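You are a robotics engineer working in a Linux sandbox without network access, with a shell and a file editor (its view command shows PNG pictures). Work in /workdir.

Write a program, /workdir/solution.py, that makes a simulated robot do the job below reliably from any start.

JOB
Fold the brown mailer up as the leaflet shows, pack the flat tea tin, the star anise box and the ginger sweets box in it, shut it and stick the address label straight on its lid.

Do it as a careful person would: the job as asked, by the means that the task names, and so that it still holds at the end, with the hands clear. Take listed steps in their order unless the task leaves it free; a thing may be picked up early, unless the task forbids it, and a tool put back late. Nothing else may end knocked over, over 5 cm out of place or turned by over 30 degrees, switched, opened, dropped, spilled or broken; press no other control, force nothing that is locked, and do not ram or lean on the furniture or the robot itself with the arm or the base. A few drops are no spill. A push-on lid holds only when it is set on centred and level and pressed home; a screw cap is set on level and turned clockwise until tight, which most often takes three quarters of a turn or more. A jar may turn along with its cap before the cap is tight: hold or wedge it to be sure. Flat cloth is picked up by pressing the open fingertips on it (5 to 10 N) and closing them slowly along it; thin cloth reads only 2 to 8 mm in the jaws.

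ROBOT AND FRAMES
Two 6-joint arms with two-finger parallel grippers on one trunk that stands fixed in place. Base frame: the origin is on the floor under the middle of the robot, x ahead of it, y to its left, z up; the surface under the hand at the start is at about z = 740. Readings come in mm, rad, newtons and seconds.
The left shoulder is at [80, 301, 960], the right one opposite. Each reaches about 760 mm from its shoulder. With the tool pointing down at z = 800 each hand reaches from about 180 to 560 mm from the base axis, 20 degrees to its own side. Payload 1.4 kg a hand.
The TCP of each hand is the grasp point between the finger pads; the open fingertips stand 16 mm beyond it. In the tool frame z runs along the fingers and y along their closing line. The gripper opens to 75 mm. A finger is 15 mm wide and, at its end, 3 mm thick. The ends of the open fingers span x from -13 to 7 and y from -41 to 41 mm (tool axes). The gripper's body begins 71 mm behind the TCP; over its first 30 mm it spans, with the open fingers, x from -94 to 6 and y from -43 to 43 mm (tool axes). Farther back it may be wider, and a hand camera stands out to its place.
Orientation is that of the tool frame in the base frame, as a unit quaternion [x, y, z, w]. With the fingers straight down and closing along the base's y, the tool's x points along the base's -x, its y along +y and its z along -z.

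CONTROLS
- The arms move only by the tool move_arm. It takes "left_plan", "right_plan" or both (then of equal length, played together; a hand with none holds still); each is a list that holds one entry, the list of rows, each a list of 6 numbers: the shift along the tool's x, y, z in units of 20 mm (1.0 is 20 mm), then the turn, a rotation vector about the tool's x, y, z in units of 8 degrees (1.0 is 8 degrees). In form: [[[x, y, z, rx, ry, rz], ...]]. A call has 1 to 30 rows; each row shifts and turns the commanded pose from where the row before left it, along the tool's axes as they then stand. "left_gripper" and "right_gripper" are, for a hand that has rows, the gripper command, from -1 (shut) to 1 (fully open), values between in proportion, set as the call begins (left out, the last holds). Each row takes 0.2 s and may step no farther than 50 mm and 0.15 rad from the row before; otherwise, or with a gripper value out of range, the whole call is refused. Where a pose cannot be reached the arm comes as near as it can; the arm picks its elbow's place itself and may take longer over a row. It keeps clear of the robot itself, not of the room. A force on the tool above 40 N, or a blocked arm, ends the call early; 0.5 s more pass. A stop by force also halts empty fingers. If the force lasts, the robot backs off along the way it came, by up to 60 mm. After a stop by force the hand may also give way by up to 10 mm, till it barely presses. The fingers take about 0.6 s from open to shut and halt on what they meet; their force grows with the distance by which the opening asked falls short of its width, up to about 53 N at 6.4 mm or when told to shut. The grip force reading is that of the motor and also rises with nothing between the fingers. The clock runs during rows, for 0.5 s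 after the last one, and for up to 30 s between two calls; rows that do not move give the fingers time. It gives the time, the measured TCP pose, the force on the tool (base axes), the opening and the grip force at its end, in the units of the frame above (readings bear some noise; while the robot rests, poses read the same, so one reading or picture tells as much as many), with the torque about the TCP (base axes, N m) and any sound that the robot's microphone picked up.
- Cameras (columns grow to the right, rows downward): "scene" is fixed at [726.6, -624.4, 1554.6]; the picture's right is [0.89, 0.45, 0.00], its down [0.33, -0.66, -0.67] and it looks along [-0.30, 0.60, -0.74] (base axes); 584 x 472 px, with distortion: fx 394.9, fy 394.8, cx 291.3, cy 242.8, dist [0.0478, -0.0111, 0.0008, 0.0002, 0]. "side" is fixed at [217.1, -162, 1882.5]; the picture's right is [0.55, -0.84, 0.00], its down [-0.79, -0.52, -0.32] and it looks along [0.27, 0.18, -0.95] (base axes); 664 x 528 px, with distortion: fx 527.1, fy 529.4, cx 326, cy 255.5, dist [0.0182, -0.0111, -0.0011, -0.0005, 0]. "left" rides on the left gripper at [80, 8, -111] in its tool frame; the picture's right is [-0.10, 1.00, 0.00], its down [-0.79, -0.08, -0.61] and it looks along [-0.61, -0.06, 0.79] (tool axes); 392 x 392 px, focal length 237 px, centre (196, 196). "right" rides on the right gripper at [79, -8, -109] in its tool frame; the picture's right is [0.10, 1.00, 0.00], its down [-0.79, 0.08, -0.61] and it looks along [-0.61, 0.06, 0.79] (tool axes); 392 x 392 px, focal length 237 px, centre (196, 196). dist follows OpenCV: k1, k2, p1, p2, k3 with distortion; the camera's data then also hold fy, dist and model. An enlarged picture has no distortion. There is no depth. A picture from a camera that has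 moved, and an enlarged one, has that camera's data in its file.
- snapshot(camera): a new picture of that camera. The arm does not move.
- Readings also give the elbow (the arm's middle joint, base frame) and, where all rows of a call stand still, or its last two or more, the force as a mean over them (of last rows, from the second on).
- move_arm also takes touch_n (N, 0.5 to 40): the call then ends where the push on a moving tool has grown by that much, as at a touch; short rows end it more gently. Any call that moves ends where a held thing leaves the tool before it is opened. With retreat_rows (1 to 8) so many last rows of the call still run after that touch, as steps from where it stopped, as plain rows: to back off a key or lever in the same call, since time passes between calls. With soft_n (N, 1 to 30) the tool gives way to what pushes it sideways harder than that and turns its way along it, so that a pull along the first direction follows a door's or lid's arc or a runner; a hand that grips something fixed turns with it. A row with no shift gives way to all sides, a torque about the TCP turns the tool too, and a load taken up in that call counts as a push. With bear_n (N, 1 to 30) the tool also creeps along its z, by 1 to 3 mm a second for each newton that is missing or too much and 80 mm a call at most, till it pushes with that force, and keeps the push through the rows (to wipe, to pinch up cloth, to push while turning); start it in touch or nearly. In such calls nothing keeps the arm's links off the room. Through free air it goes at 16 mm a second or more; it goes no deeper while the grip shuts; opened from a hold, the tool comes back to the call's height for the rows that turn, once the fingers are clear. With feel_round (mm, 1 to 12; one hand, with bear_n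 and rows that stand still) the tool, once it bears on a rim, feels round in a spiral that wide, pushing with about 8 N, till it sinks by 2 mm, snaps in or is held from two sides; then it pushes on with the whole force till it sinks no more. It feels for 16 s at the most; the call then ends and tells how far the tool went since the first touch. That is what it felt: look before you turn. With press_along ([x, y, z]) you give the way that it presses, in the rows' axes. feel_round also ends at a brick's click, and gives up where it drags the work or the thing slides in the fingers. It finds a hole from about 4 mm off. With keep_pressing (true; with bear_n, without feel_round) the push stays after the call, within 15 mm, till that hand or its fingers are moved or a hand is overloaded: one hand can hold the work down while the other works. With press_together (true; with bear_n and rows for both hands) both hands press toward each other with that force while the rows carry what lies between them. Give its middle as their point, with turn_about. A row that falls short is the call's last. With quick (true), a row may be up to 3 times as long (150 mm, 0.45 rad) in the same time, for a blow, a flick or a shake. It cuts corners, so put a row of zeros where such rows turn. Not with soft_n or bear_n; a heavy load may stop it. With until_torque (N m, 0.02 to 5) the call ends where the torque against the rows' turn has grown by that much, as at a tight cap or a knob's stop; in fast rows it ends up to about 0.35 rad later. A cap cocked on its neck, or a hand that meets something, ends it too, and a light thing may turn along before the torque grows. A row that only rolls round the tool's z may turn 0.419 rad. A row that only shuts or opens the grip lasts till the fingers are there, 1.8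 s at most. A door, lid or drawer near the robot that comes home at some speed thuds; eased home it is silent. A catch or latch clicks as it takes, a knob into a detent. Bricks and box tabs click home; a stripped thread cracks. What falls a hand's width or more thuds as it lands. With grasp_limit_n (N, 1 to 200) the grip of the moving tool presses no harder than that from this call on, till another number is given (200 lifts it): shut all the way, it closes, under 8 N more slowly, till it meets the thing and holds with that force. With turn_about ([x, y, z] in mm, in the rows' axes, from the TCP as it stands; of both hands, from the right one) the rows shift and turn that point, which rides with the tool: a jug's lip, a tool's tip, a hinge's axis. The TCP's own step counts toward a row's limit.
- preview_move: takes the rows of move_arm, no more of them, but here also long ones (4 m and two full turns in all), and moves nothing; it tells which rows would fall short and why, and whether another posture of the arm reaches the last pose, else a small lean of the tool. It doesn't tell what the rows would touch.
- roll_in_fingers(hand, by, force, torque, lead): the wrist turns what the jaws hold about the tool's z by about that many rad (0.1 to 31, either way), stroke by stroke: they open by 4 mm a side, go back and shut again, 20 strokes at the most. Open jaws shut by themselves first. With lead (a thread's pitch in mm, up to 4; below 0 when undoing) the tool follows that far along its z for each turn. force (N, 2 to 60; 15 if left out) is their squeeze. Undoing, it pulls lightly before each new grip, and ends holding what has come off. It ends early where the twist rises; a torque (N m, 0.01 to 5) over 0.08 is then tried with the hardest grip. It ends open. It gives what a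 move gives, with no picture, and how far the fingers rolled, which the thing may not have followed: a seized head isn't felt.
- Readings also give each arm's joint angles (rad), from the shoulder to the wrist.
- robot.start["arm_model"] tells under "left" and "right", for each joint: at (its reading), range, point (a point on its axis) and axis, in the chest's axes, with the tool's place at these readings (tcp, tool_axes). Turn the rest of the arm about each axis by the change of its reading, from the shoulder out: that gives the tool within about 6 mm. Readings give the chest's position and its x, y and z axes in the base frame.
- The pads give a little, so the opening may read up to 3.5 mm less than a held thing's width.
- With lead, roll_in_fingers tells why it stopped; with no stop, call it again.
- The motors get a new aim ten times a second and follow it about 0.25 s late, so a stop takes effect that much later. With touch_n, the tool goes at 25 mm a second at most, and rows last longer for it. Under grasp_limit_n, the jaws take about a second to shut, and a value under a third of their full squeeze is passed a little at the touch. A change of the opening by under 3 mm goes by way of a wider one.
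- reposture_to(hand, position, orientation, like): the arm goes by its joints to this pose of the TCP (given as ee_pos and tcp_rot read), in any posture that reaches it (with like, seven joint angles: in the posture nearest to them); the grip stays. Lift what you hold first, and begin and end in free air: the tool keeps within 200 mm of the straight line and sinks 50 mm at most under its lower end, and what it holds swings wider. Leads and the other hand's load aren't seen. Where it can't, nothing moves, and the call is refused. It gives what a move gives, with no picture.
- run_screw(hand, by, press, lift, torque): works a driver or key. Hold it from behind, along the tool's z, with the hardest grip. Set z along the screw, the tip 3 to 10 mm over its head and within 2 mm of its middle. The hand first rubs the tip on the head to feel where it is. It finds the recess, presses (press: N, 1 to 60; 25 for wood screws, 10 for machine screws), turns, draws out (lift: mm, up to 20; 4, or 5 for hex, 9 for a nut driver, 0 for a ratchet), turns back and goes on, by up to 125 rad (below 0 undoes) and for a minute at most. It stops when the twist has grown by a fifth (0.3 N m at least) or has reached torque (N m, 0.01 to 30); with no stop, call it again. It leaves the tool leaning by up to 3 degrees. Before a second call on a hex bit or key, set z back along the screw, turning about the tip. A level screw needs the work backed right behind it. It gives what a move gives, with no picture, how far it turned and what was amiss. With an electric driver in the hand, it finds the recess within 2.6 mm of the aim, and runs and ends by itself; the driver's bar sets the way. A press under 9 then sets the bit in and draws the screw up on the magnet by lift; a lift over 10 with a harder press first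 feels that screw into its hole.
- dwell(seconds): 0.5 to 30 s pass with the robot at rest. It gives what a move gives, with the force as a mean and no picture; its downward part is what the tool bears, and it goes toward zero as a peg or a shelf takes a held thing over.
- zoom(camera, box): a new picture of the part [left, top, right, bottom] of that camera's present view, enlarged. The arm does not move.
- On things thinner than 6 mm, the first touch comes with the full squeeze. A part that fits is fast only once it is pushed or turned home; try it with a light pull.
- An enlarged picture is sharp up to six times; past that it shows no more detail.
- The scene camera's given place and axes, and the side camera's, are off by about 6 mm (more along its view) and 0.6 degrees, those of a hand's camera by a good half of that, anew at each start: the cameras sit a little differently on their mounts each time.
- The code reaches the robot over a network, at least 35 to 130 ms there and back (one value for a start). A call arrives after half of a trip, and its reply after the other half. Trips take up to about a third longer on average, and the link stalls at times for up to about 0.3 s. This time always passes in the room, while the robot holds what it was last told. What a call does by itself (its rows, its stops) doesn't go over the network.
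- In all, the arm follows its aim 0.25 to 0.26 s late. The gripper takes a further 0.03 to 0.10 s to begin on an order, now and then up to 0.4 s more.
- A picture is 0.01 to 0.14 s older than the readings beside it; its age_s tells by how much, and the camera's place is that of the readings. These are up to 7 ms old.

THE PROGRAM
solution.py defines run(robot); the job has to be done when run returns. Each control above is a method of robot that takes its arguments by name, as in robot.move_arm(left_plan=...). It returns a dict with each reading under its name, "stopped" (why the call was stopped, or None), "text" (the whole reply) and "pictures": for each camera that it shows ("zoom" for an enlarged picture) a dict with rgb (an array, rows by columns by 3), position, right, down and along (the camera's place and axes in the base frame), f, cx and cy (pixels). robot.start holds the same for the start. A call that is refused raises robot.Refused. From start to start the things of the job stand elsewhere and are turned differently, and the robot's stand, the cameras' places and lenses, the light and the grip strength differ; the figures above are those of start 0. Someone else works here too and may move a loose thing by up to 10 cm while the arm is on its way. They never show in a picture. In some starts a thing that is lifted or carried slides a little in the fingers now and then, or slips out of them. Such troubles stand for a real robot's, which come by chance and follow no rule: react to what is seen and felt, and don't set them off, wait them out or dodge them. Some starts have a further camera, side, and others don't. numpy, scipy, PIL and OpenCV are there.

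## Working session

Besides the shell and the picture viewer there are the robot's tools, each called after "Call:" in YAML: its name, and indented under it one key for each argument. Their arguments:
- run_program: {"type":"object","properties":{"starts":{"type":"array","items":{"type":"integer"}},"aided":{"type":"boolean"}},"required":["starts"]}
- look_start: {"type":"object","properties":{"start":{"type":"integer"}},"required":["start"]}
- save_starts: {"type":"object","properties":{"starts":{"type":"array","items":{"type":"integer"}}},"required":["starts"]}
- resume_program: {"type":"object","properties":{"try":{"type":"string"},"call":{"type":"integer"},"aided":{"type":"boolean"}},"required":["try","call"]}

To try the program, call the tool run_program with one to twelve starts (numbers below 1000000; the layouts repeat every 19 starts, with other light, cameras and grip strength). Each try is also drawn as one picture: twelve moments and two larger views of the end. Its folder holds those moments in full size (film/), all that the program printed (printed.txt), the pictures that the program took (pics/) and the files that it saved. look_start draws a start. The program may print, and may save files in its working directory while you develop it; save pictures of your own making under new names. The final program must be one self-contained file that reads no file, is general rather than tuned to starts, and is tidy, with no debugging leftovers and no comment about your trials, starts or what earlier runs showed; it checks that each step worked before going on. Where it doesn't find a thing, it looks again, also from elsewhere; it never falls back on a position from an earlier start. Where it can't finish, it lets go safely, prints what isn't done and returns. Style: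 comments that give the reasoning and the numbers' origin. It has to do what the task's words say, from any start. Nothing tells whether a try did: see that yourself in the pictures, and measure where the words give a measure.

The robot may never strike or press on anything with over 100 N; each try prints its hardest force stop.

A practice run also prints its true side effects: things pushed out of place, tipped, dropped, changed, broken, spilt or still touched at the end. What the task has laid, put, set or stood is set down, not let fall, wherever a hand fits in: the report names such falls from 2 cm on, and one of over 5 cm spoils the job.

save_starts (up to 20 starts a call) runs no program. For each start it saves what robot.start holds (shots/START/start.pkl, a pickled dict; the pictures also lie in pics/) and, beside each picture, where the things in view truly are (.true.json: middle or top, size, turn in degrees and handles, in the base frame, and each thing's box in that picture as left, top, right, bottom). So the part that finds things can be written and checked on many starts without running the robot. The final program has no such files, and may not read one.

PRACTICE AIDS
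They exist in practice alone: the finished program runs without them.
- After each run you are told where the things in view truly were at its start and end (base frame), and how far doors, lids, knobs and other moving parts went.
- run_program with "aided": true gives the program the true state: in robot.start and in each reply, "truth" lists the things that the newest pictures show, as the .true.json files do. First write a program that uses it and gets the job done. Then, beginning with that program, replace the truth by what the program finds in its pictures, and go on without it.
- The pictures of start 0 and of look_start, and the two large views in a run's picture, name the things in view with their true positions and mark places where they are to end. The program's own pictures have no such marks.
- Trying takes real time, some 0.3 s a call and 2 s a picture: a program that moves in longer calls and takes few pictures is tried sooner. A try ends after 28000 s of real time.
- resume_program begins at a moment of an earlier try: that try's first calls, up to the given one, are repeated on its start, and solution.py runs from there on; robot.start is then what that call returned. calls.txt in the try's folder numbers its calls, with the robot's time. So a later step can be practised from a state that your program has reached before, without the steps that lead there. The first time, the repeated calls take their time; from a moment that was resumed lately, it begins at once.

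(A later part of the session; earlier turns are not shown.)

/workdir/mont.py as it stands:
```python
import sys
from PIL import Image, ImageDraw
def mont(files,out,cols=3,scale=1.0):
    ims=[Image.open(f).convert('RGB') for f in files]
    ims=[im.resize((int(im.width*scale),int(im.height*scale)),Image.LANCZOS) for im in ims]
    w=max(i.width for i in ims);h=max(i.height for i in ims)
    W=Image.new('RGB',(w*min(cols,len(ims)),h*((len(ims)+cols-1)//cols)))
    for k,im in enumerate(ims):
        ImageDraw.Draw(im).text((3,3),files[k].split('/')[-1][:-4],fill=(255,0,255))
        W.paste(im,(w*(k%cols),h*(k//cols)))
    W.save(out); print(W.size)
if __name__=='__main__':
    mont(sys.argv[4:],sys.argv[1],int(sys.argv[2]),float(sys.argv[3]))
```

View /workdir/v/a.png

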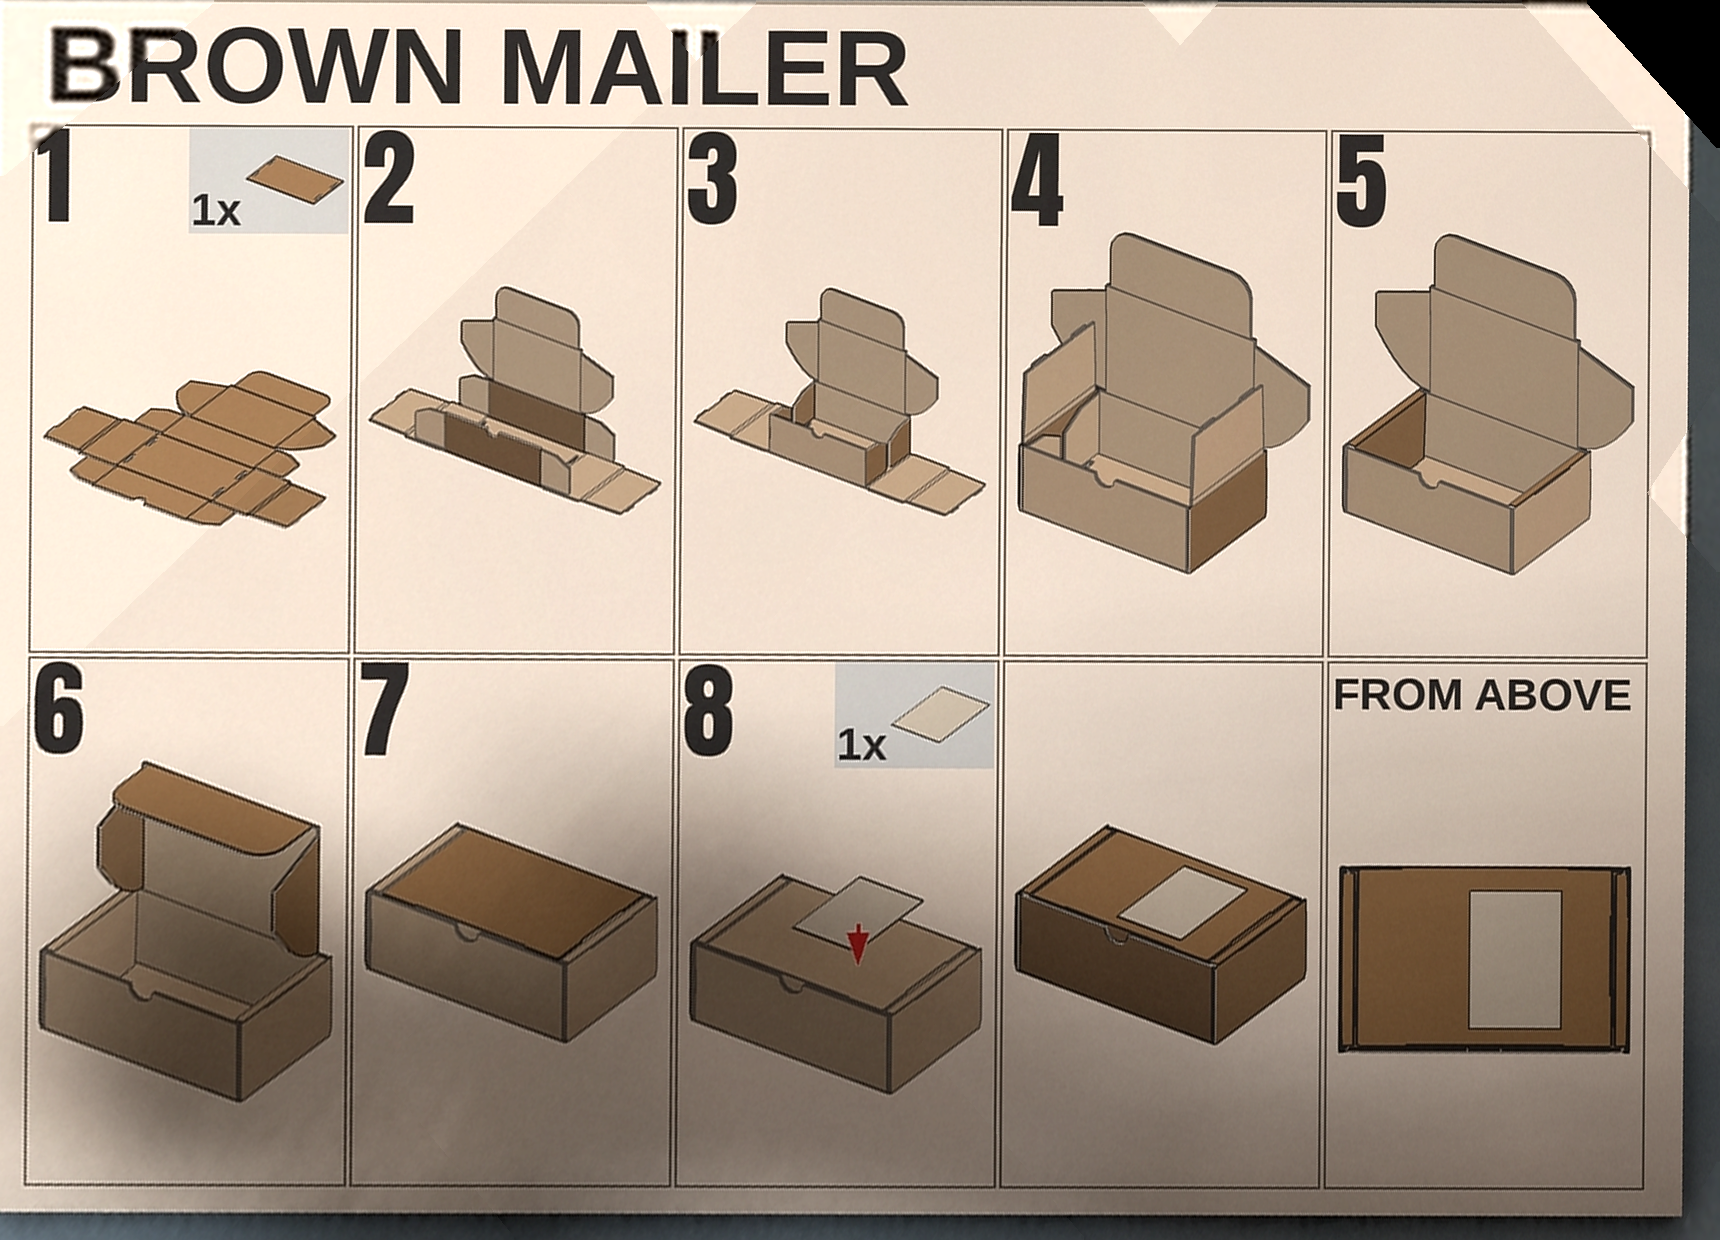

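```bash
cd /workdir && python3 -c "
import scipy,cv2,numpy;print(scipy.__version__,cv2.__version__,numpy.__version__)
import importlib
for m in ['matplotlib','numba','sklearn','skimage']:
    print(m, importlib.util.find_spec(m) is not None)
"; which gcc g++ cc
cat > solution.py <<'E'
import numpy as np, time
from scipy.spatial.transform import Rotation as Rot
def proj(c,P):
    d=np.array(P)-c['position']; z=d@c['along']; return c['cx']+c['f']*(d@c['right'])/z, c['cy']+c['f']*(d@c['down'])/z, z
def run(robot):
    def show(r): print(r['time'],r['right_ee_pos'],r['right_tcp_rot'],r['right_force'],r['right_opening'],r['right_joint angles'],list(r['pictures']),r['stopped'],time.time())
    show(robot.start)
    print([k for k in robot.start])
    Z=[0]*6
    r=robot.move_arm(right_plan=[[Z]]); show(r); print(r['text']); print([k for k in r]); print(len(r.get('truth',[])))
    for k in range(3): r=robot.move_arm(right_plan=[[Z]]); show(r)
    r=robot.move_arm(right_plan=[[[-1,0,0,0,0,0]]*5]); show(r); print(r['text'])
    for k in range(3): r=robot.move_arm(right_plan=[[Z]]); show(r)
    r=robot.move_arm(right_plan=[[[0,0,1,0,0,0]]*5]); show(r)
    r=robot.move_arm(right_plan=[[Z]]); show(r)
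    for k in range(6): r=robot.move_arm(right_plan=[[[0,0,-.1,0,0,0]]]); show(r)
    for k in range(6): r=robot.move_arm(right_plan=[[[0,.1,0,0,0,0]]]); show(r)
    for k in range(6): r=robot.move_arm(right_plan=[[[0,-.1,0,0,0,0]]]); show(r)
    r=robot.move_arm(right_plan=[[[0,-1,0,0,0,0]]*5]); show(r)
    print(robot.preview_move(right_plan=[[[-20,0,0,0,0,0]]])['text'])
    c=robot.start['pictures']['side']
    def z(r):
        u,v,d=proj(c,np.array(r['left_ee_pos'])+[20,0,70]); w=c['f']*150/d
        q=robot.zoom(camera='side',box=[u-w,v-w,u+w,v+w]); print(r['left_ee_pos'],r['left_tcp_rot'],r['left_opening'],list(q),time.time())
    z(r)
    r=robot.move_arm(left_plan=[[[0,0,0,0,0,45/8/3]]*3]); z(r)
    r=robot.move_arm(left_plan=[[[0,0,0,0,0,45/8/3]]*3]); z(r)
    r=robot.move_arm(left_plan=[[Z]],left_gripper=-1); z(r)
    robot.snapshot(camera='left')
    r=robot.move_arm(left_plan=[[[0,0,0,0,0,-45/8/3]]*12]); z(r)
E
```

```text
1.16.1 4.12.0 2.3.5
matplotlib False
numba False
sklearn False
skimage False
which: no gcc in (/usr/local/sbin:/usr/local/bin:/usr/sbin:/usr/bin:/sbin:/bin)
which: no g++ in (/usr/local/sbin:/usr/local/bin:/usr/sbin:/usr/bin:/sbin:/bin)
which: no cc in (/usr/local/sbin:/usr/local/bin:/usr/sbin:/usr/bin:/sbin:/bin)
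```

Call:
run_program:
  starts: [14]
  aided: true

```text
start 14: the program crashed; ended at 25 s after 31 calls; force stops 0; side effects: none; picture: runs/003_start14/film.png
truly, at the start (base frame, mm): brown mailer middle [430.0, -9.0, 741.0], turned -54.0 degrees; flat tea tin middle [415.0, 314.0, 748.0], turned 75.0 degrees; brown mailer inside top [434.0, -6.0, 743.0], turned -54.0 degrees; star anise box middle [641.0, 397.0, 748.0], turned 110.0 degrees; ginger sweets box middle [612.0, 283.0, 748.0], turned -71.0 degrees; address label middle [379.0, -316.0, 815.0], turned -55.0 degrees; brown mailer left front ear middle [288.0, 32.0, 741.0], turned to -0.0 degrees (shut 90.0, open 0.0); brown mailer front wall middle [355.0, -63.0, 741.0], turned to 0.0 degrees (shut 90.0, open 0.0); brown mailer left outer wall middle [355.0, 95.0, 741.0], turned to -0.0 degrees (shut 90.0, open 0.0); brown mailer right front ear middle [424.0, -157.0, 741.0], turned to -0.0 degrees (shut 90.0, open 0.0); brown mailer left wall top middle [333.0, 126.0, 741.0], turned to -0.0 degrees (shut 90.0, open 0.0); brown mailer left inner wall middle [311.0, 156.0, 741.0], turned to -0.0 degrees (shut 90.0, open 0.0); label feeder middle [410.0, -294.0, 777.0], turned -55.0 degrees; brown mailer right outer wall middle [505.0, -112.0, 741.0], turned to -0.0 degrees (shut 90.0, open 0.0); brown mailer left back ear middle [437.0, 140.0, 741.0], turned to 0.0 degrees (shut 90.0, open 0.0); brown mailer back wall middle [506.0, 46.0, 741.0], turned to -0.0 degrees (shut 90.0, open 0.0)
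truly, at the end (base frame, mm): brown mailer middle [430.0, -9.0, 741.0], turned -54.0 degrees; flat tea tin middle [415.0, 314.0, 748.0], turned 75.0 degrees; brown mailer inside top [434.0, -6.0, 743.0], turned -54.0 degrees; star anise box middle [641.0, 397.0, 748.0], turned 110.0 degrees; ginger sweets box middle [612.0, 283.0, 748.0], turned -71.0 degrees; address label middle [379.0, -316.0, 815.0], turned -55.0 degrees; brown mailer right front ear middle [424.0, -157.0, 741.0], turned to -0.0 degrees (shut 90.0, open 0.0); brown mailer front wall middle [355.0, -63.0, 741.0], turned to 0.0 degrees (shut 90.0, open 0.0); label feeder middle [410.0, -294.0, 777.0], turned -55.0 degrees; brown mailer right outer wall middle [505.0, -112.0, 741.0], turned to -0.0 degrees (shut 90.0, open 0.0); brown mailer right wall top middle [528.0, -143.0, 741.0], turned to 0.0 degrees (shut 90.0, open 0.0); brown mailer left front ear middle [288.0, 32.0, 741.0], turned to -0.0 degrees (shut 90.0, open 0.0); brown mailer right inner wall middle [550.0, -173.0, 741.0], turned to 0.0 degrees (shut 90.0, open 0.0); brown mailer left outer wall middle [355.0, 95.0, 741.0], turned to -0.0 degrees (shut 90.0, open 0.0); brown mailer right back ear middle [573.0, -49.0, 741.0], turned to 0.0 degrees (shut 90.0, open 0.0); brown mailer back wall middle [506.0, 46.0, 741.0], turned to -0.0 degrees (shut 90.0, open 0.0)
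truly, parts that move: brown mailer left front ear turns from 90 (shut) to 0 (open) degrees: -0 at the start, -0 to -0 on the way, -0 at the end; brown mailer front wall turns from 90 (shut) to 0 (open) degrees: 0 at the start, 0 to 0 on the way, 0 at the end; brown mailer left outer wall turns from 90 (shut) to 0 (open) degrees: -0 at the start, -0 to -0 on the way, -0 at the end; brown mailer right front ear turns from 90 (shut) to 0 (open) degrees: -0 at the start, -0 to -0 on the way, -0 at the end; brown mailer left wall top turns from 90 (shut) to 0 (open) degrees: -0 at the start, -0 to -0 on the way, -0 at the end; brown mailer left inner wall turns from 90 (shut) to 0 (open) degrees: -0 at the start, -0 to -0 on the way, -0 at the end; brown mailer right outer wall turns from 90 (shut) to 0 (open) degrees: -0 at the start, -0 to -0 on the way, -0 at the end; brown mailer left back ear turns from 90 (shut) to 0 (open) degrees: 0 at the start, 0 to 0 on the way, 0 at the end
0, 0.002] [-1.8, -2.7, -0.6] 75.0 [0.651, 0.529, 0.0, 1.426, 1.185, 1.573, 0.648] [] None 1798024418.107781
16.9 [336.9, -53.6, 911.6] [-0.002, 1.0, 0.0, 0.002] [-3.0, -2.5, -0.2] 75.0 [0.656, 0.534, 0.0, 1.417, 1.189, 1.573, 0.653] [] None 1798024419.0513382
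17.7 [336.4, -51.7, 911.8] [-0.002, 1.0, 0.0, 0.002] [-1.8, -2.4, -1.3] 75.0 [0.66, 0.536, 0.0, 1.412, 1.19, 1.573, 0.656] [] None 1798024419.620836
18.4 [337.7, -49.7, 912.2] [-0.002, 1.0, 0.0, 0.002] [-2.5, -1.7, -0.6] 75.0 [0.663, 0.545, 0.0, 1.4, 1.196, 1.573, 0.658] [] None 1798024420.3197443
19.2 [337.5, -51.5, 911.6] [-0.001, 1.0, -0.001, 0.001] [5.5, 4.7, 1.0] 75.0 [0.66, 0.543, 0.0, 1.405, 1.194, 1.573, 0.658] [] None 1798024420.9861872
20.0 [336.7, -52.9, 911.2] [0.0, 1.0, -0.001, 0.0] [2.8, 3.4, 0.9] 75.0 [0.658, 0.538, 0.0, 1.412, 1.192, 1.573, 0.658] [] None 1798024421.770544
20.7 [336.6, -55.4, 911.6] [0.0, 1.0, -0.002, 0.0] [1.9, 1.3, 0.1] 75.0 [0.653, 0.532, 0.0, 1.421, 1.19, 1.573, 0.653] [] None 1798024422.3054204
21.5 [335.8, -57.3, 910.9] [0.001, 1.0, -0.002, -0.001] [2.5, 3.1, -0.1] 75.0 [0.649, 0.527, 0.0, 1.431, 1.185, 1.573, 0.651] [] None 1798024422.9578085
22.3 [336.3, -59.0, 911.2] [0.001, 1.0, -0.002, 0.0] [2.0, 3.6, 0.2] 75.0 [0.646, 0.522, 0.0, 1.436, 1.185, 1.573, 0.648] [] None 1798024423.7886488
23.0 [336.3, -60.7, 911.0] [0.001, 1.0, -0.002, 0.0] [3.3, 3.7, 0.9] 75.0 [0.642, 0.518, 0.0, 1.443, 1.182, 1.573, 0.644] [] None 1798024424.2911134
24.6 [336.1, -161.0, 912.1] [0.001, 1.0, -0.002, 0.0] [4.4, 1.9, 0.8] 75.0 [0.412, 0.323, 0.0, 1.719, 1.101, 1.574, 0.412] [] None 1798024425.236967
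right hand would fall short: row 1 (row 1: joint 4 at its end (1 is at the shoulder); short by 248.0 mm and 0.0 rad; no clear posture reaches the last pose from here)
Traceback (most recent call last):
  File "solution.py", line 25, in run
    z(r)
    ~^^^
  File "solution.py", line 24, in z
    q=robot.zoom(camera='side',box=[u-w,v-w,u+w,v+w]); print(r['left_ee_pos'],r['left_tcp_rot'],r['left_opening'],list(q),time.time())
Refused: -34.295743436300995 is not a number from 0 to 528
```

```bash
cd /workdir; d=$(ls -d runs/* | tail -1); cat $d/printed.txt; ls $d/pics; python3 mont.py v/a.png 3 0.9 $(ls $d/pics/*.png | grep -v 000_)
```

```text
0.0 [266.4, -61.3, 1000.7] [-0.001, 1.0, -0.001, 0.001] [0.2, -0.5, -0.2] 75.0 [0.763, 0.288, 0.0, 1.412, 1.442, 1.573, 0.761] ['scene', 'right', 'left', 'side'] None 1798024404.0822694
['stopped', 'text', 'time', 'left_ee_pos', 'left_tcp_rot', 'left_force', 'left_moment', 'left_opening', 'left_grip_force', 'left_joint angles', 'left_elbow', 'right_ee_pos', 'right_tcp_rot', 'right_force', 'right_moment', 'right_opening', 'right_grip_force', 'right_joint angles', 'right_elbow', 'chest position', 'chest axes', 'truth', 'pictures', 'arm_model']
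0.8 [266.3, -61.3, 1000.7] [-0.001, 1.0, 0.0, 0.001] [0.4, 0.2, 0.0] 75.0 [0.763, 0.288, 0.0, 1.412, 1.442, 1.573, 0.761] [] None 1798024404.8726592
time: 0.8
left_ee_pos: [279.6, 573.4, 956.5]
left_tcp_rot: [-0.002, 1.0, 0.006, -0.002]
left_force: [0.6, 0.0, 0.0]
left_mean force: [-0.4, -0.26, 0.01]
left_moment: [-0.01, 0.02, -0.03]
left_opening: 75.0
left_grip_force: 0.1
left_joint angles: [-0.799, 0.412, 0.0, 1.419, 1.304, 1.581, -0.796]
left_elbow: [148.1, 389.9, 1202.1]
right_ee_pos: [266.3, -61.3, 1000.7]
right_tcp_rot: [-0.001, 1.0, 0.0, 0.001]
right_force: [0.4, 0.2, 0.0]
right_mean force: [0.3, 0.36, 0.22]
right_moment: [0.0, -0.01, 0.02]
right_opening: 75.0
right_grip_force: 0.1
right_joint angles: [0.763, 0.288, 0.0, 1.412, 1.442, 1.573, 0.761]
right_elbow: [129.3, -234.1, 1213.2]
right joints allow a turn about the tool's z of: [1.222, -2.967]
chest position: [-0.0, 0.0, 960.0]
chest axes: [[1.0, 0.0, 0.0], [0.0, 1.0, 0.0], [0.0, 0.0, 1.0]]
['stopped', 'text', 'time', 'left_ee_pos', 'left_tcp_rot', 'left_force', 'left_mean force', 'left_moment', 'left_opening', 'left_grip_force', 'left_joint angles', 'left_elbow', 'right_ee_pos', 'right_tcp_rot', 'right_force', 'right_mean force', 'right_moment', 'right_opening', 'right_grip_force', 'right_joint angles', 'right_elbow', "right joints allow a turn about the tool's z of", 'chest position', 'chest axes', 'truth', 'pictures']
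16
1.6 [266.3, -61.3, 1000.7] [-0.001, 1.0, 0.0, 0.001] [-0.3, -0.5, 0.2] 75.0 [0.763, 0.288, 0.0, 1.412, 1.442, 1.573, 0.761] [] None 1798024405.621335
2.4 [266.3, -61.3, 1000.7] [-0.001, 1.0, 0.0, 0.001] [0.9, 0.5, -0.1] 75.0 [0.763, 0.288, 0.0, 1.412, 1.442, 1.573, 0.761] [] None 1798024406.3199012
3.1 [266.3, -61.3, 1000.7] [-0.001, 1.0, 0.0, 0.001] [0.4, -0.2, 0.2] 75.0 [0.763, 0.288, 0.0, 1.412, 1.442, 1.573, 0.761] [] None 1798024406.9060602
4.6 [336.2, -61.2, 1000.4] [0.001, 1.0, 0.0, 0.002] [-4.2, -2.7, -2.9] 75.0 [0.642, 0.524, 0.0, 1.079, 1.538, 1.573, 0.642] [] None 1798024408.2080033
time: 4.6
left_ee_pos: [279.5, 573.5, 956.5]
left_tcp_rot: [-0.002, 1.0, 0.006, -0.002]
left_force: [0.2, 0.7, 0.6]
left_moment: [-0.03, 0.0, 0.02]
left_opening: 75.0
left_grip_force: 0.0
left_joint angles: [-0.799, 0.412, 0.0, 1.419, 1.304, 1.581, -0.796]
left_elbow: [148.1, 389.9, 1202.1]
right_ee_pos: [336.2, -61.2, 1000.4]
right_tcp_rot: [0.001, 1.0, 0.0, 0.002]
right_force: [-4.2, -2.7, -2.9]
right_moment: [0.03, -0.02, -0.01]
right_opening: 75.0
right_grip_force: 0.1
right_joint angles: [0.642, 0.524, 0.0, 1.079, 1.538, 1.573, 0.642]
right_elbow: [182.0, -209.1, 1189.1]
right hand out of reach, approached as far as the arm can: row 4 (row 4: joint 4 at its end (1 is at the shoulder); short by 10.0 mm and 0.0 rad)
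right joints allow a turn about the tool's z of: [1.396, -0.175]
chest position: [-0.0, 0.0, 960.0]
chest axes: [[1.0, 0.0, 0.0], [0.0, 1.0, 0.0], [0.0, 0.0, 1.0]]
5.3 [336.3, -61.2, 1000.5] [0.001, 1.0, 0.0, 0.002] [-2.4, -3.1, -0.6] 75.0 [0.642, 0.524, 0.0, 1.079, 1.536, 1.573, 0.642] [] None 1798024408.856689
6.1 [336.3, -61.2, 1000.5] [0.001, 1.0, 0.0, 0.002] [-2.8, -2.6, -1.8] 75.0 [0.642, 0.524, 0.0, 1.079, 1.536, 1.573, 0.642] [] None 1798024410.0257158
6.9 [336.3, -61.2, 1000.5] [0.001, 1.0, 0.0, 0.002] [-2.6, -1.6, -1.6] 75.0 [0.642, 0.524, 0.0, 1.079, 1.536, 1.573, 0.642] [] None 1798024410.575108
8.4 [337.2, -61.2, 899.5] [0.001, 1.0, -0.001, 0.001] [-3.7, -2.9, 0.2] 75.0 [0.641, 0.527, 0.0, 1.477, 1.138, 1.573, 0.641] [] None 1798024411.6595886
9.2 [337.0, -61.1, 899.4] [0.0, 1.0, -0.001, 0.001] [-1.6, -1.5, 0.0] 75.0 [0.641, 0.527, 0.0, 1.477, 1.138, 1.573, 0.641] [] None 1798024412.3173494
10.0 [337.2, -61.0, 900.9] [0.0, 1.0, -0.001, 0.001] [-1.7, -1.4, -1.3] 75.0 [0.641, 0.527, 0.0, 1.471, 1.143, 1.573, 0.641] [] None 1798024412.9570696
10.7 [337.0, -61.5, 903.2] [0.0, 1.0, -0.001, 0.001] [1.1, 1.8, -0.5] 75.0 [0.641, 0.524, 0.0, 1.47, 1.15, 1.573, 0.641] [] None 1798024413.4871862
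11.5 [336.7, -61.5, 904.4] [0.0, 1.0, -0.001, 0.0] [0.3, 0.0, -1.9] 75.0 [0.641, 0.524, 0.0, 1.464, 1.155, 1.573, 0.641] [] None 1798024414.3881915
12.3 [336.8, -61.3, 906.7] [0.0, 1.0, -0.002, 0.0] [-0.7, 0.5, -1.5] 75.0 [0.641, 0.522, 0.0, 1.456, 1.166, 1.573, 0.641] [] None 1798024415.026595
13.0 [336.3, -61.7, 909.1] [0.0, 1.0, -0.001, 0.001] [2.7, 1.7, 0.2] 75.0 [0.641, 0.515, 0.0, 1.456, 1.171, 1.573, 0.641] [] None 1798024415.561693
13.8 [336.3, -61.8, 911.0] [0.0, 1.0, -0.001, 0.0] [-1.2, 1.0, -0.8] 75.0 [0.641, 0.515, 0.0, 1.449, 1.178, 1.573, 0.641] [] None 1798024416.3640304
14.6 [336.9, -59.6, 912.4] [-0.001, 1.0, 0.0, 0.002] [-3.1, -2.6, -0.1] 75.0 [0.644, 0.517, 0.0, 1.44, 1.182, 1.573, 0.642] [] None 1798024416.9225304
15.3 [337.3, -57.2, 911.5] [-0.002, 1.0, 0.0, 0.002] [3.9, 2.4, 1.5] 75.0 [0.648, 0.525, 0.0, 1.431, 1.183, 1.573, 0.644] [] None 1798024417.517887
16.1 [337.1, -55.9, 911.4] [-0.002, 1.0, 0.0, 0.002] [-1.8, -2.7, -0.6] 75.0 [0.651, 0.529, 0.0, 1.426, 1.185, 1.573, 0.648] [] None 1798024418.107781
16.9 [336.9, -53.6, 911.6] [-0.002, 1.0, 0.0, 0.002] [-3.0, -2.5, -0.2] 75.0 [0.656, 0.534, 0.0, 1.417, 1.189, 1.573, 0.653] [] None 1798024419.0513382
17.7 [336.4, -51.7, 911.8] [-0.002, 1.0, 0.0, 0.002] [-1.8, -2.4, -1.3] 75.0 [0.66, 0.536, 0.0, 1.412, 1.19, 1.573, 0.656] [] None 1798024419.620836
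18.4 [337.7, -49.7, 912.2] [-0.002, 1.0, 0.0, 0.002] [-2.5, -1.7, -0.6] 75.0 [0.663, 0.545, 0.0, 1.4, 1.196, 1.573, 0.658] [] None 1798024420.3197443
19.2 [337.5, -51.5, 911.6] [-0.001, 1.0, -0.001, 0.001] [5.5, 4.7, 1.0] 75.0 [0.66, 0.543, 0.0, 1.405, 1.194, 1.573, 0.658] [] None 1798024420.9861872
20.0 [336.7, -52.9, 911.2] [0.0, 1.0, -0.001, 0.0] [2.8, 3.4, 0.9] 75.0 [0.658, 0.538, 0.0, 1.412, 1.192, 1.573, 0.658] [] None 1798024421.770544
20.7 [336.6, -55.4, 911.6] [0.0, 1.0, -0.002, 0.0] [1.9, 1.3, 0.1] 75.0 [0.653, 0.532, 0.0, 1.421, 1.19, 1.573, 0.653] [] None 1798024422.3054204
21.5 [335.8, -57.3, 910.9] [0.001, 1.0, -0.002, -0.001] [2.5, 3.1, -0.1] 75.0 [0.649, 0.527, 0.0, 1.431, 1.185, 1.573, 0.651] [] None 1798024422.9578085
22.3 [336.3, -59.0, 911.2] [0.001, 1.0, -0.002, 0.0] [2.0, 3.6, 0.2] 75.0 [0.646, 0.522, 0.0, 1.436, 1.185, 1.573, 0.648] [] None 1798024423.7886488
23.0 [336.3, -60.7, 911.0] [0.001, 1.0, -0.002, 0.0] [3.3, 3.7, 0.9] 75.0 [0.642, 0.518, 0.0, 1.443, 1.182, 1.573, 0.644] [] None 1798024424.2911134
24.6 [336.1, -161.0, 912.1] [0.001, 1.0, -0.002, 0.0] [4.4, 1.9, 0.8] 75.0 [0.412, 0.323, 0.0, 1.719, 1.101, 1.574, 0.412] [] None 1798024425.236967
right hand would fall short: row 1 (row 1: joint 4 at its end (1 is at the shoulder); short by 248.0 mm and 0.0 rad; no clear posture reaches the last pose from here)
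Traceback (most recent call last):
  File "solution.py", line 25, in run
    z(r)
    ~^^^
  File "solution.py", line 24, in z
    q=robot.zoom(camera='side',box=[u-w,v-w,u+w,v+w]); print(r['left_ee_pos'],r['left_tcp_rot'],r['left_opening'],list(q),time.time())
Refused: -34.295743436300995 is not a number from 0 to 528
000_left.json
000_left.png
000_right.json
000_right.png
000_scene.json
000_scene.png
000_side.json
000_side.pngTraceback (most recent call last):
  File "/workdir/mont.py", line 13, in <module>
    mont(sys.argv[4:],sys.argv[1],int(sys.argv[2]),float(sys.argv[3]))
    ~~~~^^^^^^^^^^^^^^^^^^^^^^^^^^^^^^^^^^^^^^^^^^^^^^^^^^^^^^^^^^^^^^
  File "/workdir/mont.py", line 6, in mont
    w=max(i.width for i in ims);h=max(i.height for i in ims)
ValueError: max() iterable argument is empty
```

View /workdir/v/a.png

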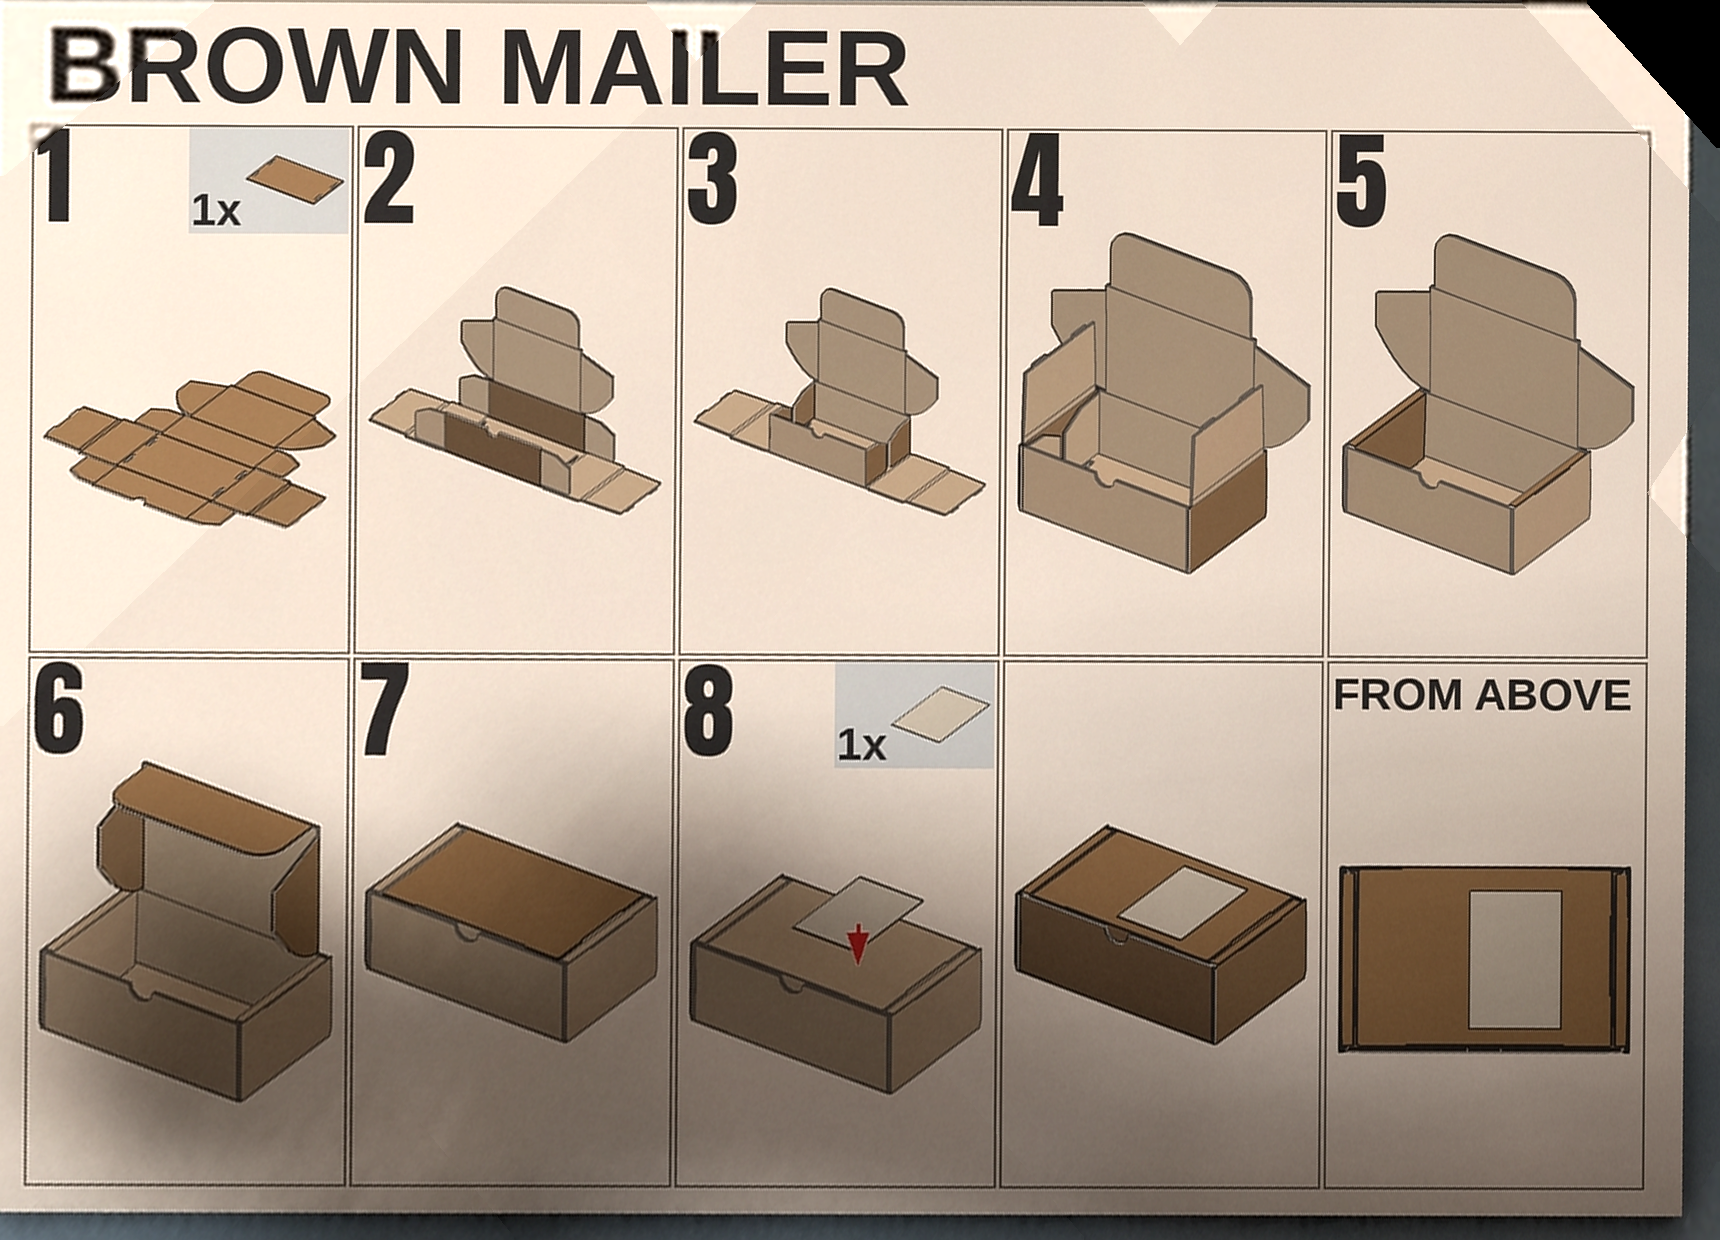

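```bash
mkdir -p /workdir/src /workdir/exp && cd /workdir && cat > kin0.py <<'E'
import pickle,numpy as np
out=[]
for i in range(19):
    s=pickle.load(open(f'shots/{i}/start.pkl','rb'))
    for h in ('left','right'):
        m=s['arm_model'][h]; P=np.array(m['point']);A=np.array(m['axis']);q=m['at'];T=np.array(m['tool_axes']);tcp=np.array(m['tcp'])
        # wrist point
        t=np.linalg.lstsq(np.c_[A[5],-A[6]],P[6]-P[5],rcond=None)[0]; W=P[5]+t[0]*A[5]
        rad=np.cross(A[1],[0,0,1.])
        u=P[3]-P[1];f=P[4]-P[3];w=W-P[4]
        el=lambda v:np.arctan2(v[2],v@rad)
        out.append([np.linalg.norm(u),np.linalg.norm(f),np.linalg.norm(w),*(T@(tcp-W)),el(u)+q[1],el(f)-el(u)+q[3],el(w)-el(f)+q[4],w@A[5],np.linalg.norm((P[1]-P[0])[:2])])
np.set_printoptions(suppress=True,precision=4)
print(np.mean(out,0),np.std(out,0))
E
python3 kin0.py
```

```text
[264.0033 252.2337  74.0059  43.9974  -0.0132 166.2953   1.5708   0.2402
  -0.2402   0.0034  19.9968] [0.0312 0.0365 0.0434 0.0432 0.0397 0.0394 0.0002 0.0002 0.0006 0.0441
 0.0316]
```

```bash
cd /workdir && cat > src/00_head.py <<'E'
import cv2
import numpy as np
from scipy import ndimage
from scipy.optimize import least_squares
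from scipy.spatial.transform import Rotation

X, Y, Z = np.eye(3)
E
cat > src/10_geom.py <<'E'


# ---------------------------------------------------------------- poses (4 x 4 matrices, mm and degrees)

def unit(v):
    v = np.asarray(v, float)
    return v / np.linalg.norm(v)


def pose(position=(0, 0, 0), axes=np.eye(3)):
    T = np.eye(4)
    T[:3, :3], T[:3, 3] = axes, position
    return T


def turn(axis, degrees, about=(0, 0, 0)):
    R = cv2.Rodrigues(unit(axis) * np.radians(degrees))[0]
    return pose(np.asarray(about, float) - R @ about, R)


def twist(v):
    """The pose of a shift v[:3] (mm) and a rotation vector v[3:] (rad)."""
    return pose(v[:3], cv2.Rodrigues(np.array(v[3:6], float))[0])


def inverse(T):
    return pose(-T[:3, :3].T @ T[:3, 3], T[:3, :3].T)


def apply(T, points):
    return np.asarray(points, float) @ T[:3, :3].T + T[:3, 3]


def rotvec(R):
    return Rotation.from_matrix(R[:3, :3]).as_rotvec()


def heading(v):
    return np.degrees(np.arctan2(v[1], v[0]))


def toward(degrees, rise=0.0):
    """The unit vector with this heading that rises by so many degrees."""
    a, e = np.radians([degrees, rise])
    return np.array([np.cos(a) * np.cos(e), np.sin(a) * np.cos(e), np.sin(e)])


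def wrap(degrees, period=360):
    return (degrees + period / 2) % period - period / 2


def level_pose(x, y, z, yaw):
    return pose((x, y, z)) @ turn(Z, yaw)


def blend(A, B, t):
    D = inverse(A) @ B
    return A @ twist(t * np.r_[D[:3, 3], rotvec(D)])


def gap(A, B):
    """How far apart two poses are: mm, degrees."""
    D = inverse(A) @ B
    return np.linalg.norm(D[:3, 3]), np.degrees(np.linalg.norm(rotvec(D)))


# ---------------------------------------------------------------- the arm's linkage
# Lengths and ranges are those of robot.start["arm_model"]. The angles here are: swing about z, three
# pitches, the wrist's lean and its roll; the left and the right arm read them with mirrored signs.

UPPER_ARM, FOREARM, WRIST_LINK, ELBOW_CRANK = 264.0, 252.23, 74.0, 0.2402
WRIST_TO_TCP = np.array([44.0, 0.0, 166.3])
SHOULDER_OUT, SHOULDER_Z = 20.0, 960.0
ARM_BASE = {"left": np.array([60.0, 300.0, 0.0]), "right": np.array([60.0, -300.0, 0.0])}
JOINT_LOW = np.array([-2.58, -1.536, 0.035, -1.536, -1.536, -2.059])
JOINT_HIGH = np.array([2.58, 2.059, 3.054, 1.536, 1.536, 2.059])
STRAIGHT_DOWN = np.diag([-1.0, 1.0, -1.0])


def linkage(side, q):
    """The tool's pose, and a point and the axis of each joint."""
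    out = np.array([np.cos(q[0]), np.sin(q[0]), 0.0])
    across = np.array([-out[1], out[0], 0.0])
    rises = np.pi / 2 - np.cumsum([q[1], q[2] - ELBOW_CRANK, q[3] + ELBOW_CRANK])
    points = [ARM_BASE[side] + SHOULDER_Z * Z]
    points.append(points[0] + SHOULDER_OUT * out)
    for length, rise in zip((UPPER_ARM, FOREARM, WRIST_LINK), rises):
        points.append(points[-1] + length * (np.cos(rise) * out + np.sin(rise) * Z))
    pitched = np.c_[out, across, Z] @ cv2.Rodrigues(Y * (q[1] + q[2] + q[3] - np.pi))[0]
    R = pitched @ cv2.Rodrigues(X * q[4])[0] @ cv2.Rodrigues(Z * q[5])[0] @ STRAIGHT_DOWN
    axes = [Z, across, across, across, pitched[:, 0], -R[:, 2]]
    return pose(points[-1] + R @ WRIST_TO_TCP, R), np.array(points + points[-1:]), np.array(axes)


def joints_for(side, T):
    """The joint angles for a tool pose, and the least room (degrees) that a joint has left; below 0 it is out of reach."""
    wrist = T[:3, 3] - T[:3, :3] @ WRIST_TO_TCP - ARM_BASE[side]
    swing = np.arctan2(wrist[1], wrist[0])
    c, s = np.cos(swing), np.sin(swing)
    M = np.array([[c, s, 0], [-s, c, 0], [0, 0, 1]]) @ T[:3, :3] @ STRAIGHT_DOWN
    pitch, lean, roll = np.arctan2(M[0, 2], M[2, 2]), -np.arcsin(np.clip(M[1, 2], -1, 1)), np.arctan2(M[1, 0], M[1, 1])
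    r = np.hypot(wrist[0], wrist[1]) - SHOULDER_OUT + WRIST_LINK * np.sin(pitch)
    h = wrist[2] - SHOULDER_Z + WRIST_LINK * np.cos(pitch)
    cosine = (r * r + h * h - UPPER_ARM ** 2 - FOREARM ** 2) / (2 * UPPER_ARM * FOREARM)
    bend = np.arccos(np.clip(cosine, -1, 1))
    rise = np.arctan2(h, r) + np.arctan2(FOREARM * np.sin(bend), UPPER_ARM + FOREARM * np.cos(bend))
    q = np.array([swing, np.pi / 2 - rise, bend + ELBOW_CRANK, 0.0, lean, roll])
    q[3] = pitch + np.pi - q[1] - q[2]
    room = min((q - JOINT_LOW).min(), (JOINT_HIGH - q).min(), bend - 0.15 - 3 * max(cosine - 1, 0))
    return q, np.degrees(room)
E
cat > exp/base0.py <<'E'

import pickle,time
def reading(r,h): return pose(r[h+'_ee_pos'],Rotation.from_quat(r[h+'_tcp_rot']).as_matrix())
class Rb:
    def __init__(s,robot):
        s.robot=robot; s.r=robot.start; s.cmd={h:reading(s.r,h) for h in('left','right')}
    def go(s,h,Ts,step=25,deg=7,grip=None,**kw):
        if isinstance(Ts,np.ndarray): Ts=[Ts]
        P=[s.cmd[h]]
        for T in Ts:
            A=P[-1]; d,a=gap(A,T); n=max(1,int(np.ceil(max(d/step,a/deg))))
            P+=[blend(A,T,(k+1)/n) for k in range(n)]
        m=min(joints_for(h,T)[1] for T in P[1:])
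        if m<0: print('unreachable',h,m)
        rows=[]
        for A,B in zip(P,P[1:]):
            D=inverse(A)@B; rows.append([*(D[:3,3]/20),*(np.degrees(rotvec(D))/8)])
        for k in range(0,len(rows),30):
            a={h+'_plan':[np.array(rows[k:k+30]).tolist()]}
            if grip is not None: a[h+'_gripper']=grip/37.5-1
            s.r=s.robot.move_arm(**a,**kw); s.cmd[h]=P[min(k+30,len(rows))]
            ex=[l for l in s.r['text'].split('\n') if not l.startswith(('left_','right_','chest','time')) and 'joints allow' not in l]
            if ex: print(ex)
            if s.r['stopped'] or 'out of reach' in s.r['text']:
                s.cmd[h]=reading(s.r,h); break
        return s.r
def proj(c,P):
    d=np.array(P)-c['position']; z=d@c['along']; return c['cx']+c['f']*(d@c['right'])/z, c['cy']+c['f']*(d@c['down'])/z, z
def zoomat(robot,c,name,P,rad):
    u,v,d=proj(c,P); w=c['f']*rad/d; H,W=c['rgb'].shape[:2]
    return robot.zoom(camera=name,box=[float(np.clip(x,0,m)) for x,m in zip([u-w,v-w,u+w,v+w],[W,H,W,H])])
E
cat > exp/e1.py <<'E'
def run(robot):
    b=Rb(robot); c=robot.start['pictures']['side']
    D=pose(axes=STRAIGHT_DOWN)
    b.go('right',level_pose(230,-400,950,0)@D); b.go('left',level_pose(230,450,950,0)@D)
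    B=level_pose(351,77,743,-101)
    zoomat(robot,c,'side',apply(B,[0,90,0]),270)
    for p in ([-130,-40,0],[130,-40,0],[-60,200,0],[60,200,0]): zoomat(robot,c,'side',apply(B,p),120)
    # gripper profile: tool horizontal under the overhead camera
    for grip,roll in ((75,0),(0,0),(0,90),(75,90),(75,-90)):
        T=pose([400,200,1100],np.c_[Z,-toward(60),toward(-30)])@turn(Y,15)@turn(Z,roll)
        r=b.go('left',T,grip=grip); print(reading(r,'left').round(3).tolist(),r['left_opening'])
        zoomat(robot,c,'side',apply(T,[-20,0,-50]),90)
    zoomat(robot,c,'side',apply(T,[-20,0,-100]),200)
E
cat > mk.sh <<'E'
#!/bin/sh
cat "$@" > /workdir/solution.py && python3 -m py_compile /workdir/solution.py
E
chmod +x mk.sh; ./mk.sh src/00_head.py src/10_geom.py exp/base0.py exp/e1.py
python3 -c "
from solution import *
s=pickle.load(open('shots/5/start.pkl','rb'))
for h in ('left','right'):
    T=reading(s,h);q,m=joints_for(h,T);print(q.round(3),m,s[h+'_joint angles'],gap(linkage(h,q)[0],T))
for roll in (0,90,-90):
    T=pose([400,200,1100],np.c_[Z,-toward(60),toward(-30)])@turn(Y,15)@turn(Z,roll);print(np.linalg.det(T),joints_for('left',T))
"
```

```text
[ 0.047  0.279  1.604  1.259  0.004 -0.051] 15.878681985606232 [-0.047, 0.279, 0.0, 1.604, 1.258, 1.574, -0.051] (np.float64(2.3437142008433856e-13), np.float64(6.132844428297753e-15))
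[ 0.841  0.442  1.379  1.316  0.004 -0.839] 12.622543341411294 [0.841, 0.443, 0.0, 1.377, 1.318, 1.567, 0.84] (np.float64(3.907985046680551e-14), np.float64(1.1432426543331762e-14))
1.0000000000000002 (array([-0.11983738,  0.06449069,  2.89137414, -1.66859754, -0.38924823,
       -3.03146374]), np.float64(-55.718068129261674))
1.0000000000000002 (array([ 0.08246352, -0.13411525,  2.78384357, -1.39407978, -0.58263443,
        1.74828931]), np.float64(8.131429465245908))
1.0000000000000002 (array([-0.31246126, -0.34182172,  2.89954926, -1.25439971, -0.20383997,
       -1.51537994]), np.float64(8.849375392453686))
```

```bash
cd /workdir && sed -i 's/np.c_\[Z,-toward(60),toward(-30)\])@turn(Y,15)/np.c_[-Z,toward(30),toward(-60)])/; s/pose(\[400,200,1100\]/pose([300,-50,1150]/' exp/e1.py && ./mk.sh src/00_head.py src/10_geom.py exp/base0.py exp/e1.py
python3 -c "
from solution import *
for roll in (0,90,-90):
    T=pose([300,-50,1150],np.c_[-Z,toward(30),toward(-60)])@turn(Z,roll);print(np.linalg.det(T),joints_for('left',T))
A=level_pose(230,450,950,0)@pose(axes=STRAIGHT_DOWN)
print([round(joints_for('left',blend(A,T@turn(Z,90),t))[1]) for t in np.linspace(0,1,10)])
"
```

```text
1.0 (array([-0.91998728, -0.33527905,  2.20697193, -0.30089655, -0.12721027,
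        0.        ]), np.float64(48.53113368571111))
1.0 (array([-1.09060297, -0.31455588,  2.37000693, -0.48465472,  0.04340542,
       -1.57079633]), np.float64(27.972010017436514))
1.0 (array([-0.75644314, -0.26738816,  2.3374621 , -0.49927762, -0.29075441,
        1.57079633]), np.float64(27.972010017436514))
[19, 17, 17, 21, 29, 42, 49, 47, 47, 49]
```

Call:
run_program:
  starts: [5]
  aided: true

```text
start 5: the program ran to its end; ended at 23 s after 18 calls; force stops 0; side effects: none; picture: runs/004_start5/film.png
truly, at the start (base frame, mm): brown mailer middle [351.0, 77.0, 741.0], turned -101.0 degrees; flat tea tin middle [357.0, 367.0, 748.0], turned 117.0 degrees; brown mailer inside top [355.0, 76.0, 743.0], turned -101.0 degrees; star anise box middle [500.0, 462.0, 748.0], turned 99.0 degrees; ginger sweets box middle [573.0, 297.0, 748.0], turned -51.0 degrees; address label middle [387.0, -320.0, 815.0], turned -79.0 degrees; brown mailer right front ear middle [238.0, -20.0, 741.0], turned to -0.0 degrees (shut 90.0, open 0.0); brown mailer left inner wall middle [390.0, 276.0, 741.0], turned to 0.0 degrees (shut 90.0, open 0.0); brown mailer right outer wall middle [327.0, -49.0, 741.0], turned to -0.0 degrees (shut 90.0, open 0.0); brown mailer right wall top middle [319.0, -86.0, 741.0], turned to 0.0 degrees (shut 90.0, open 0.0); brown mailer left wall top middle [383.0, 239.0, 741.0], turned to 0.0 degrees (shut 90.0, open 0.0); brown mailer front wall middle [259.0, 94.0, 741.0], turned to 0.0 degrees (shut 90.0, open 0.0); brown mailer right inner wall middle [312.0, -123.0, 741.0], turned to 0.0 degrees (shut 90.0, open 0.0); brown mailer left outer wall middle [375.0, 202.0, 741.0], turned to -0.0 degrees (shut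 90.0, open 0.0); brown mailer left front ear middle [283.0, 208.0, 741.0], turned to -0.0 degrees (shut 90.0, open 0.0); brown mailer right back ear middle [419.0, -55.0, 741.0], turned to 0.0 degrees (shut 90.0, open 0.0)
truly, at the end (base frame, mm): brown mailer middle [351.0, 77.0, 741.0], turned -101.0 degrees; flat tea tin middle [357.0, 367.0, 748.0], turned 117.0 degrees; brown mailer inside top [355.0, 76.0, 743.0], turned -101.0 degrees; star anise box middle [500.0, 462.0, 748.0], turned 99.0 degrees; ginger sweets box middle [573.0, 297.0, 748.0], turned -51.0 degrees; address label middle [387.0, -320.0, 815.0], turned -79.0 degrees; label feeder middle [425.0, -313.0, 777.0], turned -79.0 degrees; brown mailer right inner wall middle [312.0, -123.0, 741.0], turned to 0.0 degrees (shut 90.0, open 0.0); brown mailer right wall top middle [319.0, -86.0, 741.0], turned to 0.0 degrees (shut 90.0, open 0.0); brown mailer right outer wall middle [327.0, -49.0, 741.0], turned to -0.0 degrees (shut 90.0, open 0.0); brown mailer right front ear middle [238.0, -20.0, 741.0], turned to -0.0 degrees (shut 90.0, open 0.0); brown mailer right back ear middle [419.0, -55.0, 741.0], turned to 0.0 degrees (shut 90.0, open 0.0); brown mailer front wall middle [259.0, 94.0, 741.0], turned to 0.0 degrees (shut 90.0, open 0.0); brown mailer back wall middle [443.0, 59.0, 741.0], turned to -0.0 degrees (shut 90.0, open 0.0)
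truly, parts that move: brown mailer right front ear turns from 90 (shut) to 0 (open) degrees: -0 at the start, -0 to -0 on the way, -0 at the end; brown mailer left inner wall turns from 90 (shut) to 0 (open) degrees: 0 at the start, 0 to 0 on the way, 0 at the end; brown mailer right outer wall turns from 90 (shut) to 0 (open) degrees: -0 at the start, -0 to -0 on the way, -0 at the end; brown mailer right wall top turns from 90 (shut) to 0 (open) degrees: 0 at the start, 0 to 0 on the way, 0 at the end; brown mailer left wall top turns from 90 (shut) to 0 (open) degrees: 0 at the start, 0 to 0 on the way, 0 at the end; brown mailer front wall turns from 90 (shut) to 0 (open) degrees: 0 at the start, 0 to 0 on the way, 0 at the end; brown mailer right inner wall turns from 90 (shut) to 0 (open) degrees: 0 at the start, 0 to 0 on the way, 0 at the end; brown mailer left outer wall turns from 90 (shut) to 0 (open) degrees: -0 at the start, -0 to -0 on the way, -0 at the end
[[-0.004, 0.863, 0.506, 300.5], [0.001, 0.506, -0.863, -50.7], [-1.0, -0.003, -0.003, 1149.7], [0.0, 0.0, 0.0, 1.0]] 75.0
[[-0.002, 0.862, 0.506, 300.4], [-0.004, 0.506, -0.862, -51.7], [-1.0, -0.004, 0.002, 1150.7], [0.0, 0.0, 0.0, 1.0]] 0.0
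[[0.867, 0.004, 0.498, 301.1], [0.498, 0.002, -0.867, -49.2], [-0.004, 1.0, 0.0, 1151.0], [0.0, 0.0, 0.0, 1.0]] 0.0
[[0.865, 0.002, 0.501, 300.4], [0.501, -0.002, -0.865, -49.8], [-0.001, 1.0, -0.003, 1150.7], [0.0, 0.0, 0.0, 1.0]] 74.5
[[-0.865, 0.003, 0.501, 300.5], [-0.501, 0.007, -0.865, -50.2], [-0.006, -1.0, -0.004, 1151.2], [0.0, 0.0, 0.0, 1.0]] 74.5
```

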